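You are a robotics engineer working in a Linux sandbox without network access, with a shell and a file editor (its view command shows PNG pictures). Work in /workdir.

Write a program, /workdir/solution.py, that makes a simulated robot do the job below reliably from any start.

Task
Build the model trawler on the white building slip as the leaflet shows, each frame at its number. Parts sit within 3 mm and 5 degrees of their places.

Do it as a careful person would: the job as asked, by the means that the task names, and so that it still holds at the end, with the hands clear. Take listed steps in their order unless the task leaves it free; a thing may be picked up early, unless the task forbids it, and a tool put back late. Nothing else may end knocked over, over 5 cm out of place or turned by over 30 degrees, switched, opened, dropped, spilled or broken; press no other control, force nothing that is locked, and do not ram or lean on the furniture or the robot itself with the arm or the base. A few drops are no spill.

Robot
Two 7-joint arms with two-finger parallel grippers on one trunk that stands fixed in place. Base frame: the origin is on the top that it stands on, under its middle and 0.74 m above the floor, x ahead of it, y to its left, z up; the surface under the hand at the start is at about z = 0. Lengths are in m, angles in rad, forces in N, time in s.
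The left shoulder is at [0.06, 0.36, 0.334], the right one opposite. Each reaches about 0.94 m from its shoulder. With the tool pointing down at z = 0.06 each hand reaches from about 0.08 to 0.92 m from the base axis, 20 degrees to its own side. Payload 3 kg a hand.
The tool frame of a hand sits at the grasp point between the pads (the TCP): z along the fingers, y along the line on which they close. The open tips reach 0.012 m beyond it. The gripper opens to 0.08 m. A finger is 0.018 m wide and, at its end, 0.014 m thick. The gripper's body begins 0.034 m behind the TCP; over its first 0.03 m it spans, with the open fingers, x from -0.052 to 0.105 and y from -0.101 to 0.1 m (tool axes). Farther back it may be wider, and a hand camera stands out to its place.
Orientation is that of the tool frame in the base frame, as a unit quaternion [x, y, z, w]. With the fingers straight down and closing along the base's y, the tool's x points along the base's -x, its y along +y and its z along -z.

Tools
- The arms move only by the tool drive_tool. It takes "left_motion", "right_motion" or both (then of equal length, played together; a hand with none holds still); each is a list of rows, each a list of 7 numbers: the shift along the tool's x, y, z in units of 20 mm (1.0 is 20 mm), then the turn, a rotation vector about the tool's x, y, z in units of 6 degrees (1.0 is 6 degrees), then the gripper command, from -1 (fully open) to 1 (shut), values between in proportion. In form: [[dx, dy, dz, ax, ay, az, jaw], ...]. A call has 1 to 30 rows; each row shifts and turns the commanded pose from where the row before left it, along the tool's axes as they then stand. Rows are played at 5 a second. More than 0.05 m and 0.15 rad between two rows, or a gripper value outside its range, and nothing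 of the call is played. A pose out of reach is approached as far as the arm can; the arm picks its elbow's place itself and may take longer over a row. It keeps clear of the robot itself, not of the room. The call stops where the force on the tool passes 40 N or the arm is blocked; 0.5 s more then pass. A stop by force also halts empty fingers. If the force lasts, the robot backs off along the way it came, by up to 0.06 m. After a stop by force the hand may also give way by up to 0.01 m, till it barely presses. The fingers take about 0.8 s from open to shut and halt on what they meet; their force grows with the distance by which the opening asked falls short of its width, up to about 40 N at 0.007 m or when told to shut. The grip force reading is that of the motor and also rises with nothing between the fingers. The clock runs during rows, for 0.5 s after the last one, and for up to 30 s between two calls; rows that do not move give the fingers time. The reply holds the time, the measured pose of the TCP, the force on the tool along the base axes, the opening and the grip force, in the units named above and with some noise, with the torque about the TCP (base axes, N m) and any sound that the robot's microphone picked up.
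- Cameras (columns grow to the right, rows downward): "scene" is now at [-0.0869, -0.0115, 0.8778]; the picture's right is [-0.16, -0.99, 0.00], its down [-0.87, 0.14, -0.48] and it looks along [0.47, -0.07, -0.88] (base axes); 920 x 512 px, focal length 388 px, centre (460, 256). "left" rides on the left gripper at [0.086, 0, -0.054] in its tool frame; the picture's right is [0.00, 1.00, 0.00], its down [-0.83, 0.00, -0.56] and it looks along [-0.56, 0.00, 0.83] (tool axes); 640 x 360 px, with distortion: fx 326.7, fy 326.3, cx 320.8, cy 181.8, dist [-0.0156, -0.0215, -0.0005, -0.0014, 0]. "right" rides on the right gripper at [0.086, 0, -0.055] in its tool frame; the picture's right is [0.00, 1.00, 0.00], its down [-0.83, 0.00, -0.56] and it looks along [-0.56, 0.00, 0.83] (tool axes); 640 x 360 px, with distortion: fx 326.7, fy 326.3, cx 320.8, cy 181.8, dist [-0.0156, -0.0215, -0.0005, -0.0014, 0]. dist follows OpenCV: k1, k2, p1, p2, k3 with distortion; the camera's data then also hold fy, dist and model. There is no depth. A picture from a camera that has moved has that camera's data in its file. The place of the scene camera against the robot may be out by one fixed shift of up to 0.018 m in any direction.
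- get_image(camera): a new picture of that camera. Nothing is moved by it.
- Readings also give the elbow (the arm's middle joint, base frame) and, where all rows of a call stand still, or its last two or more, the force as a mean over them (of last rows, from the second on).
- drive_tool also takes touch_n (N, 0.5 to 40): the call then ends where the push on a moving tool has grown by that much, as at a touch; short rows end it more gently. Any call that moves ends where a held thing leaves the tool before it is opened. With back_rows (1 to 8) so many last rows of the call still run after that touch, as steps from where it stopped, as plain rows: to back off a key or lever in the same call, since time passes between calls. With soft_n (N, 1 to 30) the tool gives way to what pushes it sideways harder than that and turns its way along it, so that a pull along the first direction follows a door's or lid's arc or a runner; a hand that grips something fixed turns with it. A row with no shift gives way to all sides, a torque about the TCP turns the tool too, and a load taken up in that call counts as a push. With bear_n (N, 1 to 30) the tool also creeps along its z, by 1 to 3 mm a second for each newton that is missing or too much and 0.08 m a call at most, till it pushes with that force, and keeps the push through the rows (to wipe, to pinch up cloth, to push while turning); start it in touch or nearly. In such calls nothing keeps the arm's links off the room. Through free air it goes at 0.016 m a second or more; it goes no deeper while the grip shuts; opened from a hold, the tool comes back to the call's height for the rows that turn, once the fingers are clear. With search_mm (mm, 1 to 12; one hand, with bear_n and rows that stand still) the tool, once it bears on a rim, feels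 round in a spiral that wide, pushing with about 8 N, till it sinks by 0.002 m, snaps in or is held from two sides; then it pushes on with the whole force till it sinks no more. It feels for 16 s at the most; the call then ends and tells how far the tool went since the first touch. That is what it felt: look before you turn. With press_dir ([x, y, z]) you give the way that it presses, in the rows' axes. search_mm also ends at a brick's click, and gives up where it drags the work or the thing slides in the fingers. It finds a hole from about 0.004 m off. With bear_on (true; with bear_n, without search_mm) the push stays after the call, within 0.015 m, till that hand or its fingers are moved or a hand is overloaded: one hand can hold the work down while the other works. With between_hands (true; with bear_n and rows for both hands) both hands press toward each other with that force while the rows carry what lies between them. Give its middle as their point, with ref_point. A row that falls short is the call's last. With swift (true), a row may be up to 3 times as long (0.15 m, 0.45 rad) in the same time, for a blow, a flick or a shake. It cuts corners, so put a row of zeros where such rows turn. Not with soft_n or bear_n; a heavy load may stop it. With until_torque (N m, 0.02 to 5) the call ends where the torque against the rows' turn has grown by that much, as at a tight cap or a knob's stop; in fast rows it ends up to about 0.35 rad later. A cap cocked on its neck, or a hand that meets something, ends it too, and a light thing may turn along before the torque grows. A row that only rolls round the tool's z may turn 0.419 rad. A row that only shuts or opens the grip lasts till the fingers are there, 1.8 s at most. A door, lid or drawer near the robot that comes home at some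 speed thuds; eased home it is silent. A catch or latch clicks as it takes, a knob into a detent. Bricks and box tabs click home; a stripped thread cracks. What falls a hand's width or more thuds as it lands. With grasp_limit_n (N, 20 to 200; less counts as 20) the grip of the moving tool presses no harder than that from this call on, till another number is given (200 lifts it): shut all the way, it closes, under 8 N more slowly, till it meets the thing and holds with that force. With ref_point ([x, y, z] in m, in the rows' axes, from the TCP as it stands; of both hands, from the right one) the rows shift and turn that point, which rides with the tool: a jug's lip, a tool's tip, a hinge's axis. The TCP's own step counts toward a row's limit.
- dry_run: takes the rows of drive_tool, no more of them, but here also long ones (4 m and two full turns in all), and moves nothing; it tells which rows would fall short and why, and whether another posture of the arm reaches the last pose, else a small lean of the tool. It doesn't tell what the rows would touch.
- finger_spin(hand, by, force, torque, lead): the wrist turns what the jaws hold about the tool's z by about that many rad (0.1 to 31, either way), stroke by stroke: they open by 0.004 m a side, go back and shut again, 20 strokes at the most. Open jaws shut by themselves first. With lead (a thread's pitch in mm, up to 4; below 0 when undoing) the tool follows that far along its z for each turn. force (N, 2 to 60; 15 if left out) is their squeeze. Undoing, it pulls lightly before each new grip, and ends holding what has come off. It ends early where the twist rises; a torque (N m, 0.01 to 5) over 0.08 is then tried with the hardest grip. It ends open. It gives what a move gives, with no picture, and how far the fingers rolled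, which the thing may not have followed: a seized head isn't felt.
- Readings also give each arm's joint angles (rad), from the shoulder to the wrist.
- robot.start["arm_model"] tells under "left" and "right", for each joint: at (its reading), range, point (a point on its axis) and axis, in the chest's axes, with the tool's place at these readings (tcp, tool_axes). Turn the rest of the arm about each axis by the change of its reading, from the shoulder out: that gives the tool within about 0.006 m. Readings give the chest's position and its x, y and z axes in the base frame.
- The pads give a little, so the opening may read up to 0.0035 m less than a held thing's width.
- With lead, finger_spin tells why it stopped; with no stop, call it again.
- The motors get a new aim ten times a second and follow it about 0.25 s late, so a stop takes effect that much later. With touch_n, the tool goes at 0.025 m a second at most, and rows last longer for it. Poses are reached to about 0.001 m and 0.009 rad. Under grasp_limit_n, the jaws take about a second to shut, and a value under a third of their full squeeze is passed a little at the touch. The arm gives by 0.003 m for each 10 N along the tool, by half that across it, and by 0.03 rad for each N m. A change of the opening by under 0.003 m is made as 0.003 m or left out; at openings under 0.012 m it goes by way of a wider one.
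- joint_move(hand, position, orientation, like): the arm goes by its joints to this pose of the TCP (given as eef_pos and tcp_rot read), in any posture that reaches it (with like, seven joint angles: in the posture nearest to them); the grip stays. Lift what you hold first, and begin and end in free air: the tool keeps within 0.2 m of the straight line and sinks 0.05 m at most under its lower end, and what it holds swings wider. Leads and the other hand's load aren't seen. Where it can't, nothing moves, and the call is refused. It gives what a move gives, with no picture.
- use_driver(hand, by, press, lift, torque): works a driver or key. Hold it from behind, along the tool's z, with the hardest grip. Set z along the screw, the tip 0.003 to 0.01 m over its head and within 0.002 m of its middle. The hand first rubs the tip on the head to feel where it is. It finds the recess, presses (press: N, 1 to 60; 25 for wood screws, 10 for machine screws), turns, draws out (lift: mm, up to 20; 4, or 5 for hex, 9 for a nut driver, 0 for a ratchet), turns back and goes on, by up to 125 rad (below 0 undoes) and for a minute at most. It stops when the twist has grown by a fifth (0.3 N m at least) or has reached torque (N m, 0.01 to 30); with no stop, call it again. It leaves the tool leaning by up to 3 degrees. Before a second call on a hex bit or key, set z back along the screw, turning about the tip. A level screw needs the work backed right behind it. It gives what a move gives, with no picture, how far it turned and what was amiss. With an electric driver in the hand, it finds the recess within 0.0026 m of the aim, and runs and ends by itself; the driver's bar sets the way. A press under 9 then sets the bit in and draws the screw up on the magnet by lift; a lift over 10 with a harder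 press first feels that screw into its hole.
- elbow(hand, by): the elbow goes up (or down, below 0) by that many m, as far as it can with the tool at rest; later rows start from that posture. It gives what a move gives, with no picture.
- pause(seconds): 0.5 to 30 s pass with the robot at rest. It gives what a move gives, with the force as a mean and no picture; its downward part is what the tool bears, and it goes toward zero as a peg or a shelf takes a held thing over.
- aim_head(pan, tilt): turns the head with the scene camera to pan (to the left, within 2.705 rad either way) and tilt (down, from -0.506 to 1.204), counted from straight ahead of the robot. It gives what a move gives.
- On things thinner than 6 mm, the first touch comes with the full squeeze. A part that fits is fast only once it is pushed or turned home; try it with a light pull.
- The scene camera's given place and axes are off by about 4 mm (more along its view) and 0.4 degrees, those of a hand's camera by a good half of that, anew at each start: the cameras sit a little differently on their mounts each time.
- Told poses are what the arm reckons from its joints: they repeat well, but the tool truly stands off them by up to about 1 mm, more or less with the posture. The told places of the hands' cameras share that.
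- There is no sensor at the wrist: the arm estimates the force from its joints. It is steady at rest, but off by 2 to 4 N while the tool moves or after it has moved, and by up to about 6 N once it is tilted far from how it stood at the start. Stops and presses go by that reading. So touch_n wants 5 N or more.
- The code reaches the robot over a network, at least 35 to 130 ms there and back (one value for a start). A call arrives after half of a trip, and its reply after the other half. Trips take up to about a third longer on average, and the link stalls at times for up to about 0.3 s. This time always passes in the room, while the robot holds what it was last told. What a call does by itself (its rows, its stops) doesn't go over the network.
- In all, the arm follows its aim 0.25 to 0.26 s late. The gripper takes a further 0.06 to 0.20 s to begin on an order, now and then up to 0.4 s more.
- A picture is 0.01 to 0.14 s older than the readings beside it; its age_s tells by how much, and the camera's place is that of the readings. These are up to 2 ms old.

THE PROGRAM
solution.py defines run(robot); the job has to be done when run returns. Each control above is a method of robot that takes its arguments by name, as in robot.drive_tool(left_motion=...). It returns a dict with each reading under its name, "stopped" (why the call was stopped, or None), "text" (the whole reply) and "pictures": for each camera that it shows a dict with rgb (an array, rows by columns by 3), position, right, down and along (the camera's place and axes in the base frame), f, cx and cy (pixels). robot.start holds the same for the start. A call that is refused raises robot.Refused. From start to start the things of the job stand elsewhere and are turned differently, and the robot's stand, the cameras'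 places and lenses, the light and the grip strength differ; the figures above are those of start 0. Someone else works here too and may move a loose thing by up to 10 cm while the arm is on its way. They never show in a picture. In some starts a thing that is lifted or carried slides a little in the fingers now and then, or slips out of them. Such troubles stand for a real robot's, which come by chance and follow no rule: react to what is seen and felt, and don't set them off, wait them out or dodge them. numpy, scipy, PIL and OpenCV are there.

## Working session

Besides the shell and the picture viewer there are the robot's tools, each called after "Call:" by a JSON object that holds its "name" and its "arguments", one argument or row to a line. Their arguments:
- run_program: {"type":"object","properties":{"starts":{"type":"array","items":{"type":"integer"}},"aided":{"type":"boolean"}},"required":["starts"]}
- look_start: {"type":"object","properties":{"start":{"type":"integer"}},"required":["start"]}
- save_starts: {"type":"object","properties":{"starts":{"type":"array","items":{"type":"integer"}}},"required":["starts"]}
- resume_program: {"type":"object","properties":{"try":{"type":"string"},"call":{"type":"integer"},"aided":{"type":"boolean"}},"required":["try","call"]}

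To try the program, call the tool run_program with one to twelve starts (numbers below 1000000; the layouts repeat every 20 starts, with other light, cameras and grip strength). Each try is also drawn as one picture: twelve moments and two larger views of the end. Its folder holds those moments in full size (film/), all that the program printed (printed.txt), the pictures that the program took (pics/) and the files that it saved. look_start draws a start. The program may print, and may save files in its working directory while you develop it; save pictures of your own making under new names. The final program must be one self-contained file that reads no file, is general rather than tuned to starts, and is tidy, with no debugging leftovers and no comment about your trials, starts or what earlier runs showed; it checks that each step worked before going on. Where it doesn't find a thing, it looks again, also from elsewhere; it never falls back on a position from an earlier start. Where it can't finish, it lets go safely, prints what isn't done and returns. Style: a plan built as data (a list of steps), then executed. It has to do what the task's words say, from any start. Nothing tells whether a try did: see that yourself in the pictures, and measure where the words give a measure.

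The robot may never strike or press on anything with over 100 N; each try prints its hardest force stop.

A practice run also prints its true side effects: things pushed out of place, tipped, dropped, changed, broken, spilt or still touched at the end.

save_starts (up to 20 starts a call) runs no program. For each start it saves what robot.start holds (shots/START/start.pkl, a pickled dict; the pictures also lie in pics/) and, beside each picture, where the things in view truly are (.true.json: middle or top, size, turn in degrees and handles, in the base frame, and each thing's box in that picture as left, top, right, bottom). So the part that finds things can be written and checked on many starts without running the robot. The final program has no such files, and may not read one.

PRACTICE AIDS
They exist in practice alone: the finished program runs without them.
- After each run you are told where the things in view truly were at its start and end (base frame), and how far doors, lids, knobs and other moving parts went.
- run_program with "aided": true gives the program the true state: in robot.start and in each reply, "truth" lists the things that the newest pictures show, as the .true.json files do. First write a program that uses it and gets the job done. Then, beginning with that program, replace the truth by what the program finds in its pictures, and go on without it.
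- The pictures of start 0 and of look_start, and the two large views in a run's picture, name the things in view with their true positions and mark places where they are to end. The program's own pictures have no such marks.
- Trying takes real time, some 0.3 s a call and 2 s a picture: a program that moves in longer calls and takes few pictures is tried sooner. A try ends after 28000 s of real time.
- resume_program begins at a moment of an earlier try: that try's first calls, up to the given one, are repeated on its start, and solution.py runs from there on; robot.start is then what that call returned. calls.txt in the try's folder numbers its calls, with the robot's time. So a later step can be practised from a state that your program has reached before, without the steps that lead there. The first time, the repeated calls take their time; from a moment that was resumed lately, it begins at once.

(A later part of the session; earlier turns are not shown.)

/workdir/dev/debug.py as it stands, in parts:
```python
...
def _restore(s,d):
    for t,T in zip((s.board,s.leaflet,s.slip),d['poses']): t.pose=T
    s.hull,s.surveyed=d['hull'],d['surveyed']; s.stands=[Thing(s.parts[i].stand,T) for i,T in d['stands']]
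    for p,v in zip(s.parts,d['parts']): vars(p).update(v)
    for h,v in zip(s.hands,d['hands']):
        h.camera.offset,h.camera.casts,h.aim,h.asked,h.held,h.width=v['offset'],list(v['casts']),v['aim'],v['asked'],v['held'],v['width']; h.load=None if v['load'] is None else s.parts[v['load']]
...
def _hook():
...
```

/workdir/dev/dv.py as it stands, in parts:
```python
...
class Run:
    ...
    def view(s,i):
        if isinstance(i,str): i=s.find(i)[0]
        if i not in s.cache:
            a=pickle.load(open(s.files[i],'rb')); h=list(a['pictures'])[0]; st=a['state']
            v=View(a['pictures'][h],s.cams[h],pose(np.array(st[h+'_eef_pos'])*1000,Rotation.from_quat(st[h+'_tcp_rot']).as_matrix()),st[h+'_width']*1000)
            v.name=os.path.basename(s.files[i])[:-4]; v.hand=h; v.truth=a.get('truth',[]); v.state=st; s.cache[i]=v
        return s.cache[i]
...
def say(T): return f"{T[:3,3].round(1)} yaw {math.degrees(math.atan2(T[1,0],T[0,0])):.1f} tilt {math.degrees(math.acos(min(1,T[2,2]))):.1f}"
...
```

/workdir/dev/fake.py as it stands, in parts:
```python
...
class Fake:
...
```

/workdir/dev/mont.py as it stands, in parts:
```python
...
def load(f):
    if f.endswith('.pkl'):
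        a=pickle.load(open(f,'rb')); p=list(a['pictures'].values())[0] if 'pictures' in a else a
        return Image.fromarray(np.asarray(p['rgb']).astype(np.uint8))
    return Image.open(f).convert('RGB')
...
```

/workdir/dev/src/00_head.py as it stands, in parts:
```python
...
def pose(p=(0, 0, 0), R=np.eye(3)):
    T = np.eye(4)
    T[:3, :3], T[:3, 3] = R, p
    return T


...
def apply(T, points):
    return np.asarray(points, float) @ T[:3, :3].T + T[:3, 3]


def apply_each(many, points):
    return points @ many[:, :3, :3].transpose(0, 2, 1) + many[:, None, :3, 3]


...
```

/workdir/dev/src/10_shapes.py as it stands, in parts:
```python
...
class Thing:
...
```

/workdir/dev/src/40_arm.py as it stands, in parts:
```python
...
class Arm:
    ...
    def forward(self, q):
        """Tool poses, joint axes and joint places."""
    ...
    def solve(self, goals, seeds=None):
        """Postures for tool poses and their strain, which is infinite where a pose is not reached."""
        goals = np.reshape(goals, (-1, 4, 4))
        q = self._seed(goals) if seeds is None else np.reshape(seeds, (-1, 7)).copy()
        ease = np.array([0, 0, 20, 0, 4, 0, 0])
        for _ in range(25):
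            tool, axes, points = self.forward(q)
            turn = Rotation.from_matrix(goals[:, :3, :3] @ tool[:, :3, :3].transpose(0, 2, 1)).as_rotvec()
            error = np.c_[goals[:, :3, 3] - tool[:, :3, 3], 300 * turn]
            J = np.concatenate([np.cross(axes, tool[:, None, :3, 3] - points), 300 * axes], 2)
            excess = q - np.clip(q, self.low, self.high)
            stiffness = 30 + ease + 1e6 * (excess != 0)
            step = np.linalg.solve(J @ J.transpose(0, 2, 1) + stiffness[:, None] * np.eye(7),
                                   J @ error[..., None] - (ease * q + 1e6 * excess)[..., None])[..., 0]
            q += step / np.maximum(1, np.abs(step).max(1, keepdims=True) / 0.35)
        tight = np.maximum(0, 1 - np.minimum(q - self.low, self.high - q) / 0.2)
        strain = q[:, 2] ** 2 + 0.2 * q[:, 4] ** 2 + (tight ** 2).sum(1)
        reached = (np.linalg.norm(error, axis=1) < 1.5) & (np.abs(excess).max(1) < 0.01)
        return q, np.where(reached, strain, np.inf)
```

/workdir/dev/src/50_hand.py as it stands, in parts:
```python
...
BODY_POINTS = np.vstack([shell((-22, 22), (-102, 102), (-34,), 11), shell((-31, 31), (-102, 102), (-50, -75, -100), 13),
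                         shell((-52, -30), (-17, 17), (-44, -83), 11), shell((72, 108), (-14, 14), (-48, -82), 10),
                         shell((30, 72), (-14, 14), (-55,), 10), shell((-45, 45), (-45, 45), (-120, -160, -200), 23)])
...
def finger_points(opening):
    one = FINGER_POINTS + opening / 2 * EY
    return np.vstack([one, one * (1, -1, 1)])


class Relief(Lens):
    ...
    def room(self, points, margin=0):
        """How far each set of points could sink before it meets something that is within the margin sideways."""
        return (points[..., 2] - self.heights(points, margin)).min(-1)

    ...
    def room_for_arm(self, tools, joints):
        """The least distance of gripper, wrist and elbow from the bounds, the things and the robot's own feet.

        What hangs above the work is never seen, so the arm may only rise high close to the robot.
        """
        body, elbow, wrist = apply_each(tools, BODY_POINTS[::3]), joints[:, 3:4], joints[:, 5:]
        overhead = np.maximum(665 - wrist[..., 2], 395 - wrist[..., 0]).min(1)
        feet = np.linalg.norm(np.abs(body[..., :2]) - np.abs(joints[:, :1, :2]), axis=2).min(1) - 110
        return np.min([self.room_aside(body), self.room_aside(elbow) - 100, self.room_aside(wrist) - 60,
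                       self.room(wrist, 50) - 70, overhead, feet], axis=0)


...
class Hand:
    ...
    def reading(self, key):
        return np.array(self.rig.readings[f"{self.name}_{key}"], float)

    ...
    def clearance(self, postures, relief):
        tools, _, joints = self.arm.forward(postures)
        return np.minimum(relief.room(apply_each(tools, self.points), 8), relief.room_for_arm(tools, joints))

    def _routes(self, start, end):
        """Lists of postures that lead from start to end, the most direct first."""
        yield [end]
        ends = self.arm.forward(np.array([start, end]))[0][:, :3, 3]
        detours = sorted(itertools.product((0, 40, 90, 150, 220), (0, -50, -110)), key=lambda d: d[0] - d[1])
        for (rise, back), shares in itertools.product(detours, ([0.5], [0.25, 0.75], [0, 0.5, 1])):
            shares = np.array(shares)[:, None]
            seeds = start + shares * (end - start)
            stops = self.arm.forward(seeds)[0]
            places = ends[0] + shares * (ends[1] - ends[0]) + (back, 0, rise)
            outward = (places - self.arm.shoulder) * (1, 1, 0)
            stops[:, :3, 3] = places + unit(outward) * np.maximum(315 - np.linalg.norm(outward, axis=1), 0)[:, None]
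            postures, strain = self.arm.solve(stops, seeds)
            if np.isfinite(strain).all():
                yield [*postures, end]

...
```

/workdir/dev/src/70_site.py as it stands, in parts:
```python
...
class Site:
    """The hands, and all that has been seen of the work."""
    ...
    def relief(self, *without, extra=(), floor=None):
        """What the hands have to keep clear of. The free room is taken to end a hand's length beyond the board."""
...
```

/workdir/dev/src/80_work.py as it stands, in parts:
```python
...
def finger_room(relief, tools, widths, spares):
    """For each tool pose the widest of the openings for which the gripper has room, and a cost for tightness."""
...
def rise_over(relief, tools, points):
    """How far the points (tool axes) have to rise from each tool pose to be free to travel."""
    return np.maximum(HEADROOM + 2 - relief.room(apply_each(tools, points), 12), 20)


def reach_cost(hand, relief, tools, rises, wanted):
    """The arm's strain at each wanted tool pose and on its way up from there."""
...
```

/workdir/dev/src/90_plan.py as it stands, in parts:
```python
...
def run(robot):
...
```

View /workdir/start0/pics/000_scene.png

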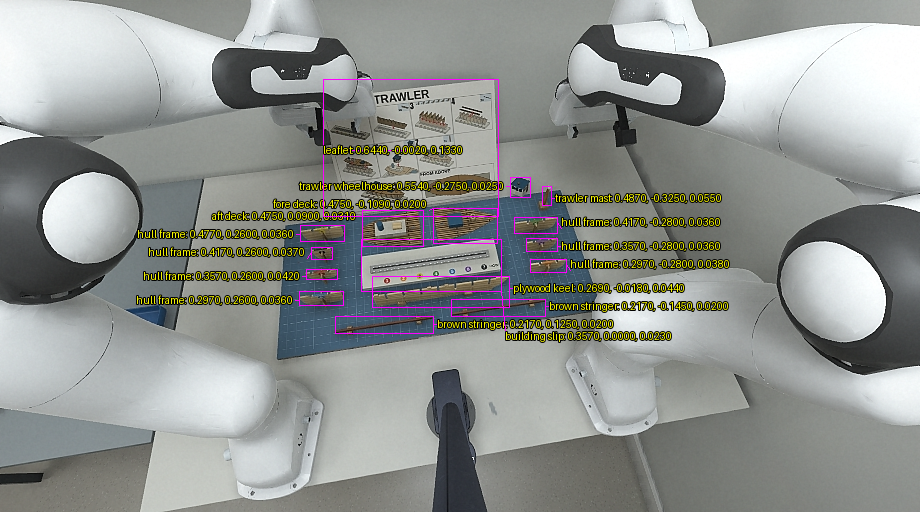

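```bash
cd /workdir/dev; export OMP_NUM_THREADS=1 OPENBLAS_NUM_THREADS=1
python3 - <<'E'
import re
s=open('dv.py').read()
s=s.replace("h=list(a['pictures'])[0]; st=a['state']\n","h=list(a['pictures'])[0]; st=a['state']\n            if 'png' in a['pictures'][h]: a['pictures'][h]['rgb']=cv2.imdecode(a['pictures'][h]['png'],1)\n")
s=s.replace("v.state=st; s.cache[i]=v","v.state=st; v.site=a.get('site'); v.call=a.get('call'); s.cache[i]=v")
open('dv.py','w').write(s)
E
cat > w1.py <<'E'
from fake import *
import dv
orig=Hand.travel
def tr(self,goal,relief):
    try: orig(self,goal,relief)
    except Trouble:
        start, ((end,), (strain,)) = self.reading("joint angles"), self.arm.solve(goal)
        print('start',start,self.pose[:3,3],'end',end,goal[:3,3])
        print(self.clearance(np.array([start, end]), relief))
        for k,route in enumerate(self._routes(start,end)):
            legs = np.vstack([np.linspace(a, b, 3 + int(np.abs(b - a).max() / 0.03)) for a, b in zip([start] + route, route)])
            tools,_,j=self.arm.forward(legs)
            a=relief.room(apply_each(tools,self.points),8); b=relief.room_for_arm(tools,j)
            print(k,len(route),a.min().round(),tools[a.argmin(),:3,3].round(),b.min().round(),tools[b.argmin(),:3,3].round())
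        sys.exit()
Hand.travel=tr
n=int(sys.argv[1]); d=f'/tmp/fake{n}'; os.system(f'rm -rf {d}; mkdir {d}'); os.chdir(d); import fake; fake._hook(); F=Fake(n); dv.run(F)
E
time python3 w1.py 5; tail -12 /tmp/fake5/log.txt
```

```text
start [ 0.04 -0.71 -0.    1.9   0.    1.95 -1.53] [ 330.  -350.   639.1] end [ 1.14  0.28  0.    2.4   0.    0.45 -0.44] [269.37  91.99  98.  ]
[44.69 51.07]
0 1 40.0 [303.  86. 130.] -11.0 [ 412. -285.  576.]
1 2 55.0 [269.  92.  98.] -50.0 [ 300. -129.  369.]
2 3 55.0 [269.  92.  98.] -17.0 [ 355. -200.  478.]
3 4 55.0 [269.  92.  98.] -50.0 [ 300. -129.  369.]
4 2 55.0 [269.  92.  98.] -52.0 [ 300. -129.  409.]
5 3 55.0 [269.  92.  98.] -14.0 [ 359. -181.  499.]
6 4 55.0 [269.  92.  98.] -52.0 [ 300. -129.  409.]
7 2 55.0 [269.  92.  98.] -76.0 [ 260. -117.  369.]
8 3 55.0 [269.  92.  98.] -29.0 [ 338. -166.  468.]
9 4 9.0 [229.  92.  98.] -76.0 [ 260. -117.  369.]
10 2 55.0 [269.  92.  98.] -78.0 [ 260. -117.  409.]
11 3 55.0 [269.  92.  98.] -27.0 [ 337. -140.  479.]
12 4 36.0 [236.  93. 125.] -78.0 [ 260. -117.  409.]
13 2 55.0 [269.  92.  98.] -51.0 [ 300. -129.  459.]
14 3 55.0 [269.  92.  98.] -10.0 [ 360. -135.  498.]
15 4 55.0 [269.  92.  98.] -51.0 [ 300. -129.  459.]
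16 2 55.0 [269.  92.  98.] -92.0 [214. -85. 369.]
17 3 55.0 [269.  92.  98.] -49.0 [ 302. -142.  486.]
18 4 9.0 [232.  95.  98.] -92.0 [214. -85. 369.]
19 2 55.0 [269.  92.  98.] -75.0 [ 260. -117.  459.]
20 3 55.0 [269.  92.  98.] -25.0 [312. -76. 446.]
21 4 55.0 [269.  92.  98.] -75.0 [ 260. -117.  459.]
22 2 55.0 [269.  92.  98.] -94.0 [214. -85. 409.]
23 3 55.0 [269.  92.  98.] -45.0 [290. -94. 465.]
24 4 23.0 [232.  96. 112.] -94.0 [214. -85. 409.]
25 2 55.0 [269.  92.  98.] -44.0 [ 300. -129.  519.]
26 3 55.0 [269.  92.  98.] -7.0 [318. -45. 438.]
27 4 55.0 [269.  92.  98.] -44.0 [ 300. -129.  519.]
28 2 55.0 [269.  92.  98.] -91.0 [214. -85. 459.]
29 3 55.0 [269.  92.  98.] -49.0 [198. -22. 354.]
30 4 40.0 [233.  97. 130.] -91.0 [214. -85. 459.]
31 2 55.0 [269.  92.  98.] -67.0 [ 260. -117.  519.]
32 3 55.0 [269.  92.  98.] -33.0 [235. -19. 383.]
33 4 55.0 [269.  92.  98.] -67.0 [ 260. -117.  519.]
34 2 55.0 [269.  92.  98.] -30.0 [ 300. -129.  589.]
35 3 55.0 [269.  92.  98.] -10.0 [285. -19. 453.]
36 2 55.0 [269.  92.  98.] -82.0 [214. -85. 519.]
37 3 55.0 [269.  92.  98.] -61.0 [175. -19. 383.]
38 4 55.0 [269.  92.  98.] -82.0 [214. -85. 519.]
39 2 55.0 [269.  92.  98.] -50.0 [ 260. -117.  589.]
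40 3 55.0 [269.  92.  98.] -36.0 [235. -19. 453.]
41 2 55.0 [269.  92.  98.] -63.0 [214. -85. 589.]
42 3 55.0 [269.  92.  98.] -64.0 [175. -19. 453.]
#30 t37 IDENT frame 3 1.5s s0.82 m0.89 n316 [477.9 359.7  58.6] yaw -0.1 tilt 0.0 | s0.81 m0.89 n317 [477.9 359.7  58.6] yaw 180.0 tilt 0.1 | s0.79 m0.89 n317 [477.3 359.9  60. ] yaw -0.0 tilt 0.1
#30 t37 IDENT frame 5 1.2s s0.80 m0.77 n250 [297.5 360.   60.2] yaw 0.0 tilt 0.1 | s0.80 m0.77 n250 [297.5 360.   60.2] yaw 0.0 tilt 0.1 | s0.79 m0.77 n254 [297.5 360.   60.2] yaw 180.0 tilt 0.1
#30 t37 IDENT frame 2 1.7s s0.79 m0.86 n319 [ 297.4 -180.    60. ] yaw 180.0 tilt 0.0 | s0.78 m0.86 n319 [ 297.4 -180.    60. ] yaw -0.1 tilt 0.0 | s0.80 m0.85 n318 [ 297.4 -180.    60. ] yaw 180.0 tilt 0.0
#30 t37 IDENT mast 1.6s s0.59 m0.78 n254 [ 487.3 -225.    72. ] yaw -143.6 tilt 0.0 | s0.57 m0.76 n251 [ 487.4 -225.    72.1] yaw -70.5 tilt 0.0 | s0.58 m0.77 n250 [ 487.4 -225.    72.1] yaw 108.5 tilt 0.0
#30 t37 IDENT frame 6 1.8s s0.77 m0.86 n312 [ 357.4 -180.    60.1] yaw 180.0 tilt 0.1 | s0.75 m0.86 n322 [ 357.4 -180.    60.1] yaw -0.1 tilt 0.1 | s0.78 m0.86 n312 [ 357.4 -180.    60.1] yaw 180.0 tilt 0.1
#30 t37 IDENT frame 1 1.3s s0.76 m0.77 n197 [357.3 360.   60.1] yaw 0.0 tilt 0.0 | s0.76 m0.77 n198 [357.3 360.   60.2] yaw -0.0 tilt 0.0 | s0.71 m0.77 n203 [357.3 360.   60.1] yaw 179.9 tilt 0.0
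#30 t37 IDENT wheelhouse 2.0s s0.73 m0.77 n369 [ 371. -287.   27.] yaw 53.8 tilt 0.0 | s0.74 m0.77 n370 [ 371. -287.   27.] yaw 53.6 tilt 0.0 | s0.47 m0.37 n325 [ 371.3 -285.9   26.9] yaw -37.7 tilt 0.0
#30 t37 IDENT frame 7 1.3s s0.71 m0.66 n161 [417.4 360.   60. ] yaw -179.9 tilt 0.1 | s0.68 m0.66 n163 [417.4 360.   60. ] yaw 0.1 tilt 0.1 | s0.70 m0.65 n159 [417.5 360.   60. ] yaw -179.3 tilt 0.0
#30 t37 === STEP seat the keel
#30 t37 PLAN keel [269.4 100.   70. ] yaw -90.0 tilt 0.1 right cost 0.40 at [  8.   0. -12.] x [ 1. -0.  0.] z [ 0.  0. -1.] twin 1.0 open 30.0 20.0
#31 t40   j l [330.  350.  639.1] err [0. 0. 0.] [0. 0. 0.] F [0. 0. 0.] w79.9 
#31 t40 !!TROUBLE the right hand has no clear way
real	0m39.150s
user	0m37.812s
sys	0m1.366s
```

```bash
cd /workdir/dev; export OMP_NUM_THREADS=1 OPENBLAS_NUM_THREADS=1
python3 - <<'E'
s=open('src/50_hand.py').read()
s=s.replace("395 - wrist[..., 0]","430 - wrist[..., 0]")
s=s.replace("""detours = sorted(itertools.product((0, 40, 90, 150, 220), (0, -50, -110)), key=lambda d: d[0] - d[1])
        for (rise, back), shares in""","""detours = sorted(itertools.product((0, 40, 90, 150, 220), (0, -50, 50, -110, 110)), key=np.linalg.norm)
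        for (rise, ahead), shares in""")
s=s.replace("+ (back, 0, rise)","+ (ahead, 0, rise)")
open('src/50_hand.py','w').write(s)
E
(python3 fake.py 5 > /tmp/f5.txt 2>&1 &  python3 fake.py 13 > /tmp/f13.txt 2>&1; wait); cat /tmp/f5.txt /tmp/f13.txt; grep -E "PLAN|TROUBLE|IS_SEATED False|CHECK_HOLD False" /tmp/fake5/log.txt /tmp/fake13/log.txt | cut -c1-220
```

```text
seat the port stringer: the port stringer cannot be gripped as it lies
seat the port stringer: the port stringer cannot be gripped as it lies
seat the port stringer: the port stringer cannot be gripped as it lies
seat the port stringer: the port stringer cannot be gripped as it lies
Not done: seat the port stringer; seat the starboard stringer; seat the aft deck; seat the fore deck; seat the wheelhouse; seat the mast; take the hands away
54.993361711502075 222.34434721337792
seat the starboard stringer: the starboard stringer cannot be gripped as it lies
seat the starboard stringer: the starboard stringer cannot be gripped as it lies
seat the starboard stringer: the starboard stringer cannot be gripped as it lies
seat the starboard stringer: the starboard stringer cannot be gripped as it lies
Not done: seat the starboard stringer; seat the aft deck; seat the fore deck; seat the wheelhouse; seat the mast; take the hands away
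54.33836507797241 256.59011223692164
/tmp/fake5/log.txt:#29 t37 PLAN keel [269.4 100.   70. ] yaw -90.0 tilt 0.1 right cost 0.40 at [  8.   0. -12.] x [ 1. -0.  0.] z [ 0.  0. -1.] twin 1.0 open 30.0 20.0
/tmp/fake5/log.txt:#45 t56 PLAN frame 1 [357.3 360.   60.1] yaw 0.0 tilt 0.0 right cost 1.35 at [  0. -17.  -5.] x [ 0. -1.  0.] z [ 0.  0. -1.] twin -1.0 open 30.0 20.0
/tmp/fake5/log.txt:#59 t74 PLAN frame 2 [ 297.4 -180.    60. ] yaw 180.0 tilt 0.0 left cost 1.32 at [ 0. 17. -5.] x [ 0. -1.  0.] z [ 0.  0. -1.] twin 1.0 open 30.0 20.0
/tmp/fake5/log.txt:#77 t99 PLAN frame 3 [477.9 359.7  58.6] yaw -0.1 tilt 0.0 left cost 0.85 at [ 0. 17. -5.] x [ 0. -1.  0.] z [ 0.  0. -1.] twin 1.0 open 30.0 20.0
/tmp/fake5/log.txt:#94 t121 PLAN frame 4 [ 417.4 -180.    60. ] yaw -0.0 tilt 0.1 right cost 1.25 at [ 0. 17. -5.] x [ 0. -1.  0.] z [ 0.  0. -1.] twin 1.0 open 30.0 20.0
/tmp/fake5/log.txt:#110 t146 PLAN frame 5 [297.5 360.   60.2] yaw 0.0 tilt 0.1 right cost 0.85 at [ 0. 17. -5.] x [ 0. -1.  0.] z [ 0.  0. -1.] twin -1.0 open 30.0 20.0
/tmp/fake5/log.txt:#124 t167 PLAN frame 6 [ 357.4 -180.    60.1] yaw 180.0 tilt 0.1 right cost 1.05 at [  0. -17.  -5.] x [-0.  1.  0.] z [ 0.  0. -1.] twin -1.0 open 30.0 20.0
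/tmp/fake5/log.txt:#140 t189 PLAN frame 7 [417.4 360.   60. ] yaw -179.9 tilt 0.1 right cost 1.37 at [  0. -17.  -5.] x [ 0.    0.98 -0.21] z [ 0.   -0.21 -0.98] twin 1.0 open 30.0 20.0
/tmp/fake5/log.txt:#155 t210 PLAN port stringer [217.5 224.8  20.1] yaw -90.0 tilt 0.1 None
/tmp/fake5/log.txt:#155 t210 !!TROUBLE the port stringer cannot be gripped as it lies
/tmp/fake5/log.txt:#161 t216 PLAN port stringer [217.4 225.   20.1] yaw -90.0 tilt 0.1 None
/tmp/fake5/log.txt:#161 t216 !!TROUBLE the port stringer cannot be gripped as it lies
/tmp/fake5/log.txt:#165 t219 PLAN port stringer [217.2 225.   19.7] yaw -90.0 tilt 0.7 None
/tmp/fake5/log.txt:#165 t219 !!TROUBLE the port stringer cannot be gripped as it lies
/tmp/fake5/log.txt:#169 t222 PLAN port stringer [217.3 225.   20. ] yaw -90.0 tilt 0.1 None
/tmp/fake5/log.txt:#169 t222 !!TROUBLE the port stringer cannot be gripped as it lies
/tmp/fake13/log.txt:#28 t35 PLAN keel [269.4 -99.9  69.9] yaw -90.0 tilt 0.1 left cost 0.40 at [  8.   0. -12.] x [-1.  0.  0.] z [ 0.  0. -1.] twin 1.0 open 30.0 20.0
/tmp/fake13/log.txt:#45 t55 PLAN frame 1 [357.4 160.   60.1] yaw 0.1 tilt 0.0 left cost 0.89 at [  0. -17.  -5.] x [-0.  1.  0.] z [ 0.  0. -1.] twin -1.0 open 30.0 20.0
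/tmp/fake13/log.txt:#61 t75 PLAN frame 2 [ 297.4 -380.    60.1] yaw 179.9 tilt 0.0 left cost 1.04 at [  0. -17.  -5.] x [-0.  1.  0.] z [ 0.  0. -1.] twin -1.0 open 30.0 20.0
/tmp/fake13/log.txt:#77 t104 PLAN frame 3 [477.3 160.   60. ] yaw -0.1 tilt 0.1 left cost 1.51 at [ 0. 17. -5.] x [ 0.   -0.98  0.21] z [ 0.   -0.21 -0.98] twin 1.0 open 30.0 20.0
/tmp/fake13/log.txt:#95 t125 PLAN frame 4 [ 417.3 -380.    60. ] yaw -0.0 tilt 0.1 right cost 1.44 at [ 0. 17. -5.] x [ 0. -1.  0.] z [ 0.  0. -1.] twin 1.0 open 30.0 20.0
/tmp/fake13/log.txt:#112 t152 PLAN frame 5 [297.4 160.   60. ] yaw -180.0 tilt 0.0 right cost 0.85 at [  0. -17.  -5.] x [-0.  1.  0.] z [ 0.  0. -1.] twin -1.0 open 30.0 20.0
/tmp/fake13/log.txt:#127 t172 PLAN frame 6 [ 357.4 -380.    60.1] yaw -0.0 tilt 0.0 left cost 1.75 at [ 0. 17. -5.] x [-0.  1.  0.] z [ 0.  0. -1.] twin 1.0 open 30.0 20.0
/tmp/fake13/log.txt:#144 t198 PLAN frame 7 [417.4 160.   60. ] yaw 0.1 tilt 0.0 left cost 0.85 at [  0. -17.  -5.] x [-0.  1.  0.] z [ 0.  0. -1.] twin -1.0 open 30.0 20.0
/tmp/fake13/log.txt:#158 t218 PLAN port stringer [217.4  24.7  20.1] yaw -90.0 tilt 0.1 right cost 1.00 at [-40.   0.  12.] x [ 1. -0.  0.] z [ 0.  0. -1.] twin 1.0 open 31.0 14.0
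/tmp/fake13/log.txt:#175 t240 PLAN starboard stringer [ 217.5 -244.8   20.1] yaw -90.0 tilt 0.1 None
/tmp/fake13/log.txt:#175 t240 !!TROUBLE the starboard stringer cannot be gripped as it lies
/tmp/fake13/log.txt:#184 t250 PLAN starboard stringer [ 217.4 -245.1   20.1] yaw -90.0 tilt 0.1 None
/tmp/fake13/log.txt:#184 t250 !!TROUBLE the starboard stringer cannot be gripped as it lies
/tmp/fake13/log.txt:#188 t253 PLAN starboard stringer [ 217.4 -245.    20.1] yaw -90.0 tilt 0.1 None
/tmp/fake13/log.txt:#188 t253 !!TROUBLE the starboard stringer cannot be gripped as it lies
/tmp/fake13/log.txt:#192 t257 PLAN starboard stringer [ 217.3 -245.1   20. ] yaw -90.0 tilt 0.0 None
/tmp/fake13/log.txt:#192 t257 !!TROUBLE the starboard stringer cannot be gripped as it lies
```

```bash
cd /workdir/dev; export OMP_NUM_THREADS=1 OPENBLAS_NUM_THREADS=1
python3 - <<'E'
s=open('src/50_hand.py').read()
s=s.replace("""        feet = np.linalg.norm(np.abs(body[..., :2]) - np.abs(joints[:, :1, :2]), axis=2).min(1) - 110
""","""        feet = np.linalg.norm(np.abs(body[..., :2]) - np.abs(joints[:, :1, :2]), axis=2)
        feet = (feet - np.interp(body[..., 2], (140, 260), (66, 120))).min(1)
""")
open('src/50_hand.py','w').write(s)
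s=open('src/40_arm.py').read()
s=s.replace("strain = q[:, 2] ** 2 + 0.2 * q[:, 4] ** 2 + (tight ** 2).sum(1)","strain = q[:, 2] ** 2 + 0.2 * q[:, 4] ** 2 + (tight ** 2).sum(1) + np.maximum(1.9 - q[:, 3], 0)")
open('src/40_arm.py','w').write(s)
E
(python3 fake.py 5 > /tmp/f5.txt 2>&1 &  python3 fake.py 13 > /tmp/f13.txt 2>&1; wait); cat /tmp/f5.txt /tmp/f13.txt; grep -hE "PLAN|TROUBLE|IS_SEATED False|CHECK_HOLD False" /tmp/fake5/log.txt /tmp/fake13/log.txt | cut -c1-200
```

```text
seat the aft deck: the aft deck cannot be gripped as it lies
seat the aft deck: the aft deck cannot be gripped as it lies
seat the aft deck: the aft deck cannot be gripped as it lies
seat the aft deck: the aft deck cannot be gripped as it lies
Not done: seat the aft deck; seat the fore deck; seat the wheelhouse; seat the mast; take the hands away
61.03719615936279 291.8276605889367
seat the aft deck: the aft deck cannot be gripped as it lies
seat the aft deck: the aft deck cannot be gripped as it lies
seat the aft deck: the aft deck cannot be gripped as it lies
seat the aft deck: the aft deck cannot be gripped as it lies
Not done: seat the aft deck; seat the fore deck; seat the wheelhouse; seat the mast; take the hands away
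60.710829973220825 278.5439273841162
#29 t37 PLAN keel [269.4 100.   70. ] yaw -90.0 tilt 0.1 right cost 0.40 at [  8.   0. -12.] x [ 1. -0.  0.] z [ 0.  0. -1.] twin 1.0 open 30.0 20.0
#45 t56 PLAN frame 1 [357.3 360.   60.1] yaw 0.0 tilt 0.0 right cost 2.81 at [ 0. 17. -5.] x [ 0.   -0.98 -0.21] z [ 0.    0.21 -0.98] twin 1.0 open 30.0 20.0
#59 t74 PLAN frame 2 [ 297.4 -180.    60. ] yaw 180.0 tilt 0.0 left cost 1.32 at [ 0. 17. -5.] x [ 0. -1.  0.] z [ 0.  0. -1.] twin 1.0 open 30.0 20.0
#77 t101 PLAN frame 3 [477.9 359.7  58.6] yaw -0.1 tilt 0.0 left cost 0.85 at [ 0. 17. -5.] x [ 0. -1.  0.] z [ 0.  0. -1.] twin 1.0 open 30.0 20.0
#94 t122 PLAN frame 4 [ 417.4 -180.    60. ] yaw -0.0 tilt 0.1 right cost 1.25 at [ 0. 17. -5.] x [ 0. -1.  0.] z [ 0.  0. -1.] twin 1.0 open 30.0 20.0
#110 t147 PLAN frame 5 [297.5 360.   60.2] yaw 0.0 tilt 0.1 right cost 2.27 at [  0. -17.  -5.] x [-0.  1.  0.] z [ 0.  0. -1.] twin -1.0 open 30.0 20.0
#126 t177 PLAN frame 6 [ 357.4 -180.    60.1] yaw 180.0 tilt 0.1 right cost 1.05 at [  0. -17.  -5.] x [-0.  1.  0.] z [ 0.  0. -1.] twin 1.0 open 30.0 20.0
#142 t199 PLAN frame 7 [417.4 360.   60. ] yaw -179.9 tilt 0.1 left cost 1.43 at [ 0. 17. -5.] x [ 0. -1.  0.] z [ 0.  0. -1.] twin 1.0 open 30.0 20.0
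#158 t224 PLAN port stringer [217.5 224.8  20.1] yaw -90.0 tilt 0.1 right cost 3.15 at [-40.   0.  12.] x [-1.  0.  0.] z [ 0.  0. -1.] twin 1.0 open 31.0 21.0
#178 t249 PLAN starboard stringer [217.5 -44.8  20.1] yaw -90.0 tilt 0.1 left cost 2.38 at [40.  0. 12.] x [ 1. -0.  0.] z [ 0.  0. -1.] twin -1.0 open 31.0 14.0
#196 t274 PLAN aft deck [475.4 173.7  10.1] yaw -90.0 tilt 0.0 None
#196 t274 !!TROUBLE the aft deck cannot be gripped as it lies
#203 t281 PLAN aft deck [475.4 173.8  10.1] yaw -90.0 tilt 0.0 None
#203 t281 !!TROUBLE the aft deck cannot be gripped as it lies
#207 t284 PLAN aft deck [475.4 173.8  10.1] yaw -90.0 tilt 0.1 None
#207 t284 !!TROUBLE the aft deck cannot be gripped as it lies
#213 t292 PLAN aft deck [475.4 173.8  10.1] yaw -90.0 tilt 0.1 None
#213 t292 !!TROUBLE the aft deck cannot be gripped as it lies
#28 t35 PLAN keel [269.4 -99.9  69.9] yaw -90.0 tilt 0.1 left cost 0.40 at [  8.   0. -12.] x [-1.  0.  0.] z [ 0.  0. -1.] twin 1.0 open 30.0 20.0
#45 t55 PLAN frame 1 [357.4 160.   60.1] yaw 0.1 tilt 0.0 left cost 0.89 at [  0. -17.  -5.] x [-0.  1.  0.] z [ 0.  0. -1.] twin -1.0 open 30.0 20.0
#61 t75 PLAN frame 2 [ 297.4 -380.    60.1] yaw 179.9 tilt 0.0 left cost 2.49 at [  0. -17.  -5.] x [-0.  1.  0.] z [ 0.  0. -1.] twin -1.0 open 30.0 20.0
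#77 t104 PLAN frame 3 [477.3 160.   60. ] yaw -0.1 tilt 0.1 left cost 1.51 at [ 0. 17. -5.] x [ 0.   -0.98  0.21] z [ 0.   -0.21 -0.98] twin 1.0 open 30.0 20.0
#95 t125 PLAN frame 4 [ 417.3 -380.    60. ] yaw -0.0 tilt 0.1 right cost 1.44 at [ 0. 17. -5.] x [ 0. -1.  0.] z [ 0.  0. -1.] twin 1.0 open 30.0 20.0
#112 t152 PLAN frame 5 [297.4 160.   60. ] yaw -180.0 tilt 0.0 right cost 0.85 at [  0. -17.  -5.] x [-0.  1.  0.] z [ 0.  0. -1.] twin -1.0 open 30.0 20.0
#127 t172 PLAN frame 6 [ 357.4 -380.    60.1] yaw -0.0 tilt 0.0 right cost 2.83 at [  0. -20.  -5.] x [-0.    0.91  0.41] z [ 0.    0.41 -0.91] twin -1.0 open 30.0 20.0
#142 t191 PLAN frame 7 [417.4 160.   60. ] yaw 0.1 tilt 0.0 left cost 1.44 at [  0. -17.  -5.] x [-0.  1.  0.] z [ 0.  0. -1.] twin 1.0 open 30.0 20.0
#157 t214 PLAN port stringer [217.4  24.7  20.1] yaw -90.0 tilt 0.1 right cost 1.00 at [-40.   0.  12.] x [ 1. -0.  0.] z [ 0.  0. -1.] twin 1.0 open 31.0 14.0
#174 t234 IS_SEATED False
#179 t238 PLAN starboard stringer [ 217.5 -244.8   20.1] yaw -90.0 tilt 0.1 left cost 3.06 at [40.  0. 12.] x [-1.  0.  0.] z [ 0.  0. -1.] twin -1.0 open 31.0 21.0
#191 t257 CHECK_HOLD False
#197 t263 IS_SEATED False
#202 t268 PLAN aft deck [475.4 -26.3  10. ] yaw -90.0 tilt 0.0 None
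#202 t268 !!TROUBLE the aft deck cannot be gripped as it lies
#206 t272 PLAN aft deck [475.4 -26.2  10.2] yaw -90.0 tilt 0.1 None
#206 t272 !!TROUBLE the aft deck cannot be gripped as it lies
#210 t275 PLAN aft deck [475.4 -26.2  10.2] yaw -90.0 tilt 0.1 None
#210 t275 !!TROUBLE the aft deck cannot be gripped as it lies
#214 t279 PLAN aft deck [475.4 -26.2  10.2] yaw -90.0 tilt 0.1 None
#214 t279 !!TROUBLE the aft deck cannot be gripped as it lies
```

```bash
cd /workdir/dev; export OMP_NUM_THREADS=1 OPENBLAS_NUM_THREADS=1
cat > w2.py <<'E'
from fake import *
import fake
n=int(sys.argv[1]); f=sorted(glob.glob(f'/tmp/fake{n}/state_*.pk'))[-1]
site=Site(Fake(n)); fake._restore(site,pickle.load(open(f,'rb')))
part=next(p for p in site.parts if not p.placed); goal=site.hull@part.seat
grasps, outline = part.grasps, part.shape.outline
tools, widths = np.array([g.tool for g in grasps]), [g.width for g in grasps]
bare, before = site.relief(part), site.relief()
after = site.relief(part, extra=[Thing(part.shape, goal)])
picks = part.pose @ tools
pc, op = finger_room(before, picks, widths, [(26, 3), (18, 2), (12, 1), (8, 0)])
rises = np.maximum(rise_over(before, picks, finger_points(30)), rise_over(bare, part.pose[None], outline))
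rc=[reach_cost(h,before,picks,rises,np.ones(len(tools),bool)) for h in site.hands]
puts=goal@tools
qc,rel=finger_room(after, puts, widths, [(16, 2), (12, 1), (9, 0)])
print(say(site.leaflet.pose))
for i,g in enumerate(grasps): print(g.tool[:3,3],g.tool[:3,0],'pick',pc[i],op[i],'body',before.room(apply(picks[i],BODY_POINTS),6).round(),'fing',before.room(apply(picks[i],finger_points(g.width+12)),1).round(),'rise',rises[i].round(),[c[i].round(1) for c in rc],'put',qc[i])
E
python3 w2.py 5
```

```text
[547.2  19.4   0.8] yaw 0.1 tilt 27.9
[-4.  0. 19.] [-0.9   0.   -0.44] pick inf 0.0 body -206.0 fing -0.0 rise 41.0 [np.float64(inf), np.float64(inf)] put inf
[-4.  0. 19.] [-0.96  0.   -0.28] pick inf 0.0 body -174.0 fing 0.0 rise 40.0 [np.float64(inf), np.float64(inf)] put inf
[-4.  0. 19.] [-0.99  0.   -0.14] pick inf 0.0 body -27.0 fing 1.0 rise 40.0 [np.float64(0.1), np.float64(2.9)] put 0.6
[-4.  0. 19.] [-1.  0.  0.] pick inf 0.0 body -23.0 fing 2.0 rise 38.0 [np.float64(0.0), np.float64(2.7)] put 0.0
[-4.  0. 19.] [-0.99  0.    0.14] pick inf 0.0 body -27.0 fing 1.0 rise 40.0 [np.float64(0.0), np.float64(2.7)] put 0.0
[-4.  0. 19.] [-0.96  0.    0.28] pick inf 0.0 body -31.0 fing 0.0 rise 40.0 [np.float64(0.1), np.float64(2.8)] put inf
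[-4.  0. 19.] [-0.9   0.    0.44] pick inf 0.0 body -36.0 fing -0.0 rise 41.0 [np.float64(0.1), np.float64(3.0)] put inf
[-4.  0. 19.] [ 0.9  -0.    0.44] pick inf 0.0 body -206.0 fing -0.0 rise 41.0 [np.float64(inf), np.float64(inf)] put inf
[-4.  0. 19.] [ 0.96 -0.    0.28] pick inf 0.0 body -174.0 fing 0.0 rise 40.0 [np.float64(inf), np.float64(inf)] put inf
[-4.  0. 19.] [ 0.99 -0.    0.14] pick inf 0.0 body -27.0 fing 1.0 rise 40.0 [np.float64(0.1), np.float64(0.7)] put 0.6
[-4.  0. 19.] [ 1. -0.  0.] pick inf 0.0 body -23.0 fing 2.0 rise 38.0 [np.float64(1.2), np.float64(0.5)] put 0.0
[-4.  0. 19.] [ 0.99  0.   -0.14] pick inf 0.0 body -27.0 fing 1.0 rise 40.0 [np.float64(2.3), np.float64(0.3)] put 0.0
[-4.  0. 19.] [ 0.96  0.   -0.28] pick inf 0.0 body -31.0 fing 0.0 rise 40.0 [np.float64(2.9), np.float64(0.2)] put inf
[-4.  0. 19.] [ 0.9   0.   -0.44] pick inf 0.0 body -36.0 fing -0.0 rise 41.0 [np.float64(3.5), np.float64(0.3)] put inf
[ 0.  0. 32.] [ 0.    0.9  -0.44] pick inf 0.0 body -148.0 fing -24.0 rise 46.0 [np.float64(0.0), np.float64(1.2)] put inf
[ 0.  0. 32.] [ 0.    0.96 -0.28] pick inf 0.0 body -39.0 fing -24.0 rise 45.0 [np.float64(0.0), np.float64(0.9)] put inf
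[ 0.  0. 32.] [ 0.    0.99 -0.14] pick inf 0.0 body -17.0 fing -23.0 rise 44.0 [np.float64(0.0), np.float64(0.6)] put inf
[ 0.  0. 32.] [-0.  1.  0.] pick inf 32.0 body 9.0 fing -23.0 rise 43.0 [np.float64(0.0), np.float64(0.4)] put inf
[ 0.  0. 32.] [-0.    0.99  0.14] pick inf 32.0 body 23.0 fing -23.0 rise 44.0 [np.float64(0.0), np.float64(0.3)] put inf
[ 0.  0. 32.] [-0.    0.96  0.28] pick inf 32.0 body 21.0 fing -24.0 rise 45.0 [np.float64(inf), np.float64(inf)] put inf
[ 0.  0. 32.] [-0.    0.9   0.44] pick inf 32.0 body 7.0 fing -26.0 rise 46.0 [np.float64(inf), np.float64(inf)] put inf
[ 0.  0. 32.] [ 0.   -0.9   0.44] pick inf 0.0 body -148.0 fing -24.0 rise 46.0 [np.float64(0.0), np.float64(1.2)] put inf
[ 0.  0. 32.] [ 0.   -0.96  0.28] pick inf 32.0 body 22.0 fing -24.0 rise 45.0 [np.float64(0.0), np.float64(0.9)] put inf
[ 0.  0. 32.] [ 0.   -0.99  0.14] pick inf 32.0 body 14.0 fing -23.0 rise 44.0 [np.float64(0.0), np.float64(0.6)] put inf
[ 0.  0. 32.] [ 0. -1.  0.] pick inf 32.0 body 4.0 fing -23.0 rise 43.0 [np.float64(0.0), np.float64(0.4)] put inf
[ 0.  0. 32.] [ 0.   -0.99 -0.14] pick inf 0.0 body -19.0 fing -23.0 rise 44.0 [np.float64(0.0), np.float64(0.3)] put inf
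[ 0.  0. 32.] [ 0.   -0.96 -0.28] pick inf 0.0 body -35.0 fing -24.0 rise 45.0 [np.float64(inf), np.float64(inf)] put inf
[ 0.  0. 32.] [ 0.   -0.9  -0.44] pick inf 0.0 body -56.0 fing -26.0 rise 46.0 [np.float64(inf), np.float64(inf)] put inf
```

```bash
cd /workdir/dev; grep -n -i -B1 -A6 "aft" e8.py e7.py | cut -c1-260 | head -70
```

```text
e7.py-46-        return 0.
e7.py:47:    def job(name,h,P,G,w,up,depth,how,z,after=0,hover=8,ow=None):
e7.py-48-        use(h)
e7.py-49-        h.travel(moved(P,[0,0,up]),z=max(z,170),width=w,hold=1); s=snap(h,name+'_pre')
e7.py-50-        c0=K[name][0]
e7.py-51-        if np.linalg.norm(c0-K0[name][0])>2.5:
e7.py-52-            print('!!MOVED',name,K0[name],K[name]); 
e7.py-53-            D=pose(c0)@pose(R=rot('z',K[name][1]-K0[name][1]))@pose(-K0[name][0]); P=D@P
--
e7.py-68-        if not ok: print('!!FAILED',name); snap(h,name+'_fail')
e7.py:69:        T=h.pose; T[:2,3]=G[:2,3]; T[:3,:3]=G[:3,:3]; h.go(moved(T,[0,0,after+0.3]),step=3,tag='centre')
e7.py-70-        h.grip(ow or w); h.go(moved(G,[0,0,50]),hold=1,tag=None); snap(h,name+'_done'); print(name,K[name],'keel',K['plywood keel'])
e7.py-71-    h=hand([X0-88,YC]); yaw=-90*h.side
e7.py-72-    job('plywood keel',h,down([X0-88,YC-8,58],yaw),down([X0,YC-8,74],yaw),30,45,10,'search',120)
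e7.py-73-    fr={1:(0,260),2:(-60,-280),3:(120,260),4:(60,-280),5:(-60,260),6:(0,-280),7:(60,260)}
e7.py-74-    for k in sorted(fr,key=lambda k:hand([X0+fr[k][0],YC+fr[k][1]]) is not used[0]):
e7.py-75-        x,y=fr[k]; h=hand([X0+x,YC+y]); yaw=-90*h.side
--
e7.py-79-        h=hand([X0-140,YC+y+40]); yaw=-90*h.side
e7.py:80:        job(n,h,down([X0-140,YC+y+40,32.5],yaw),down([X0+v,YC+50,93],yaw),24,40,10,'peck',140,after=6,ow=16)
e7.py:81:    for name,y,u,z,w,pitch in (('aft deck',73.8,-50,41,33,8),('fore deck',-79.7,64.5,30,48,14)):
e7.py-82-        h=used[0]
e7.py-83-        job(name,h,down([X0+118,YC+y,z],0,pitch),down([X0,YC-u,z+76],0,pitch),w,50,7,'peck',160)
e7.py-84-    c,yaw,tilt=K['trawler wheelhouse']; K0['trawler wheelhouse']=K['trawler wheelhouse']
e7.py-85-    use(R); R.view(c,200,60,10,'wh_a',z=200); R.view(c,200,130,10,'wh_b',z=200)
e7.py-86-    m=K['trawler mast'][0]
e7.py-87-    if tilt<3 and np.linalg.norm(m[:2]-c[:2])>115:
```

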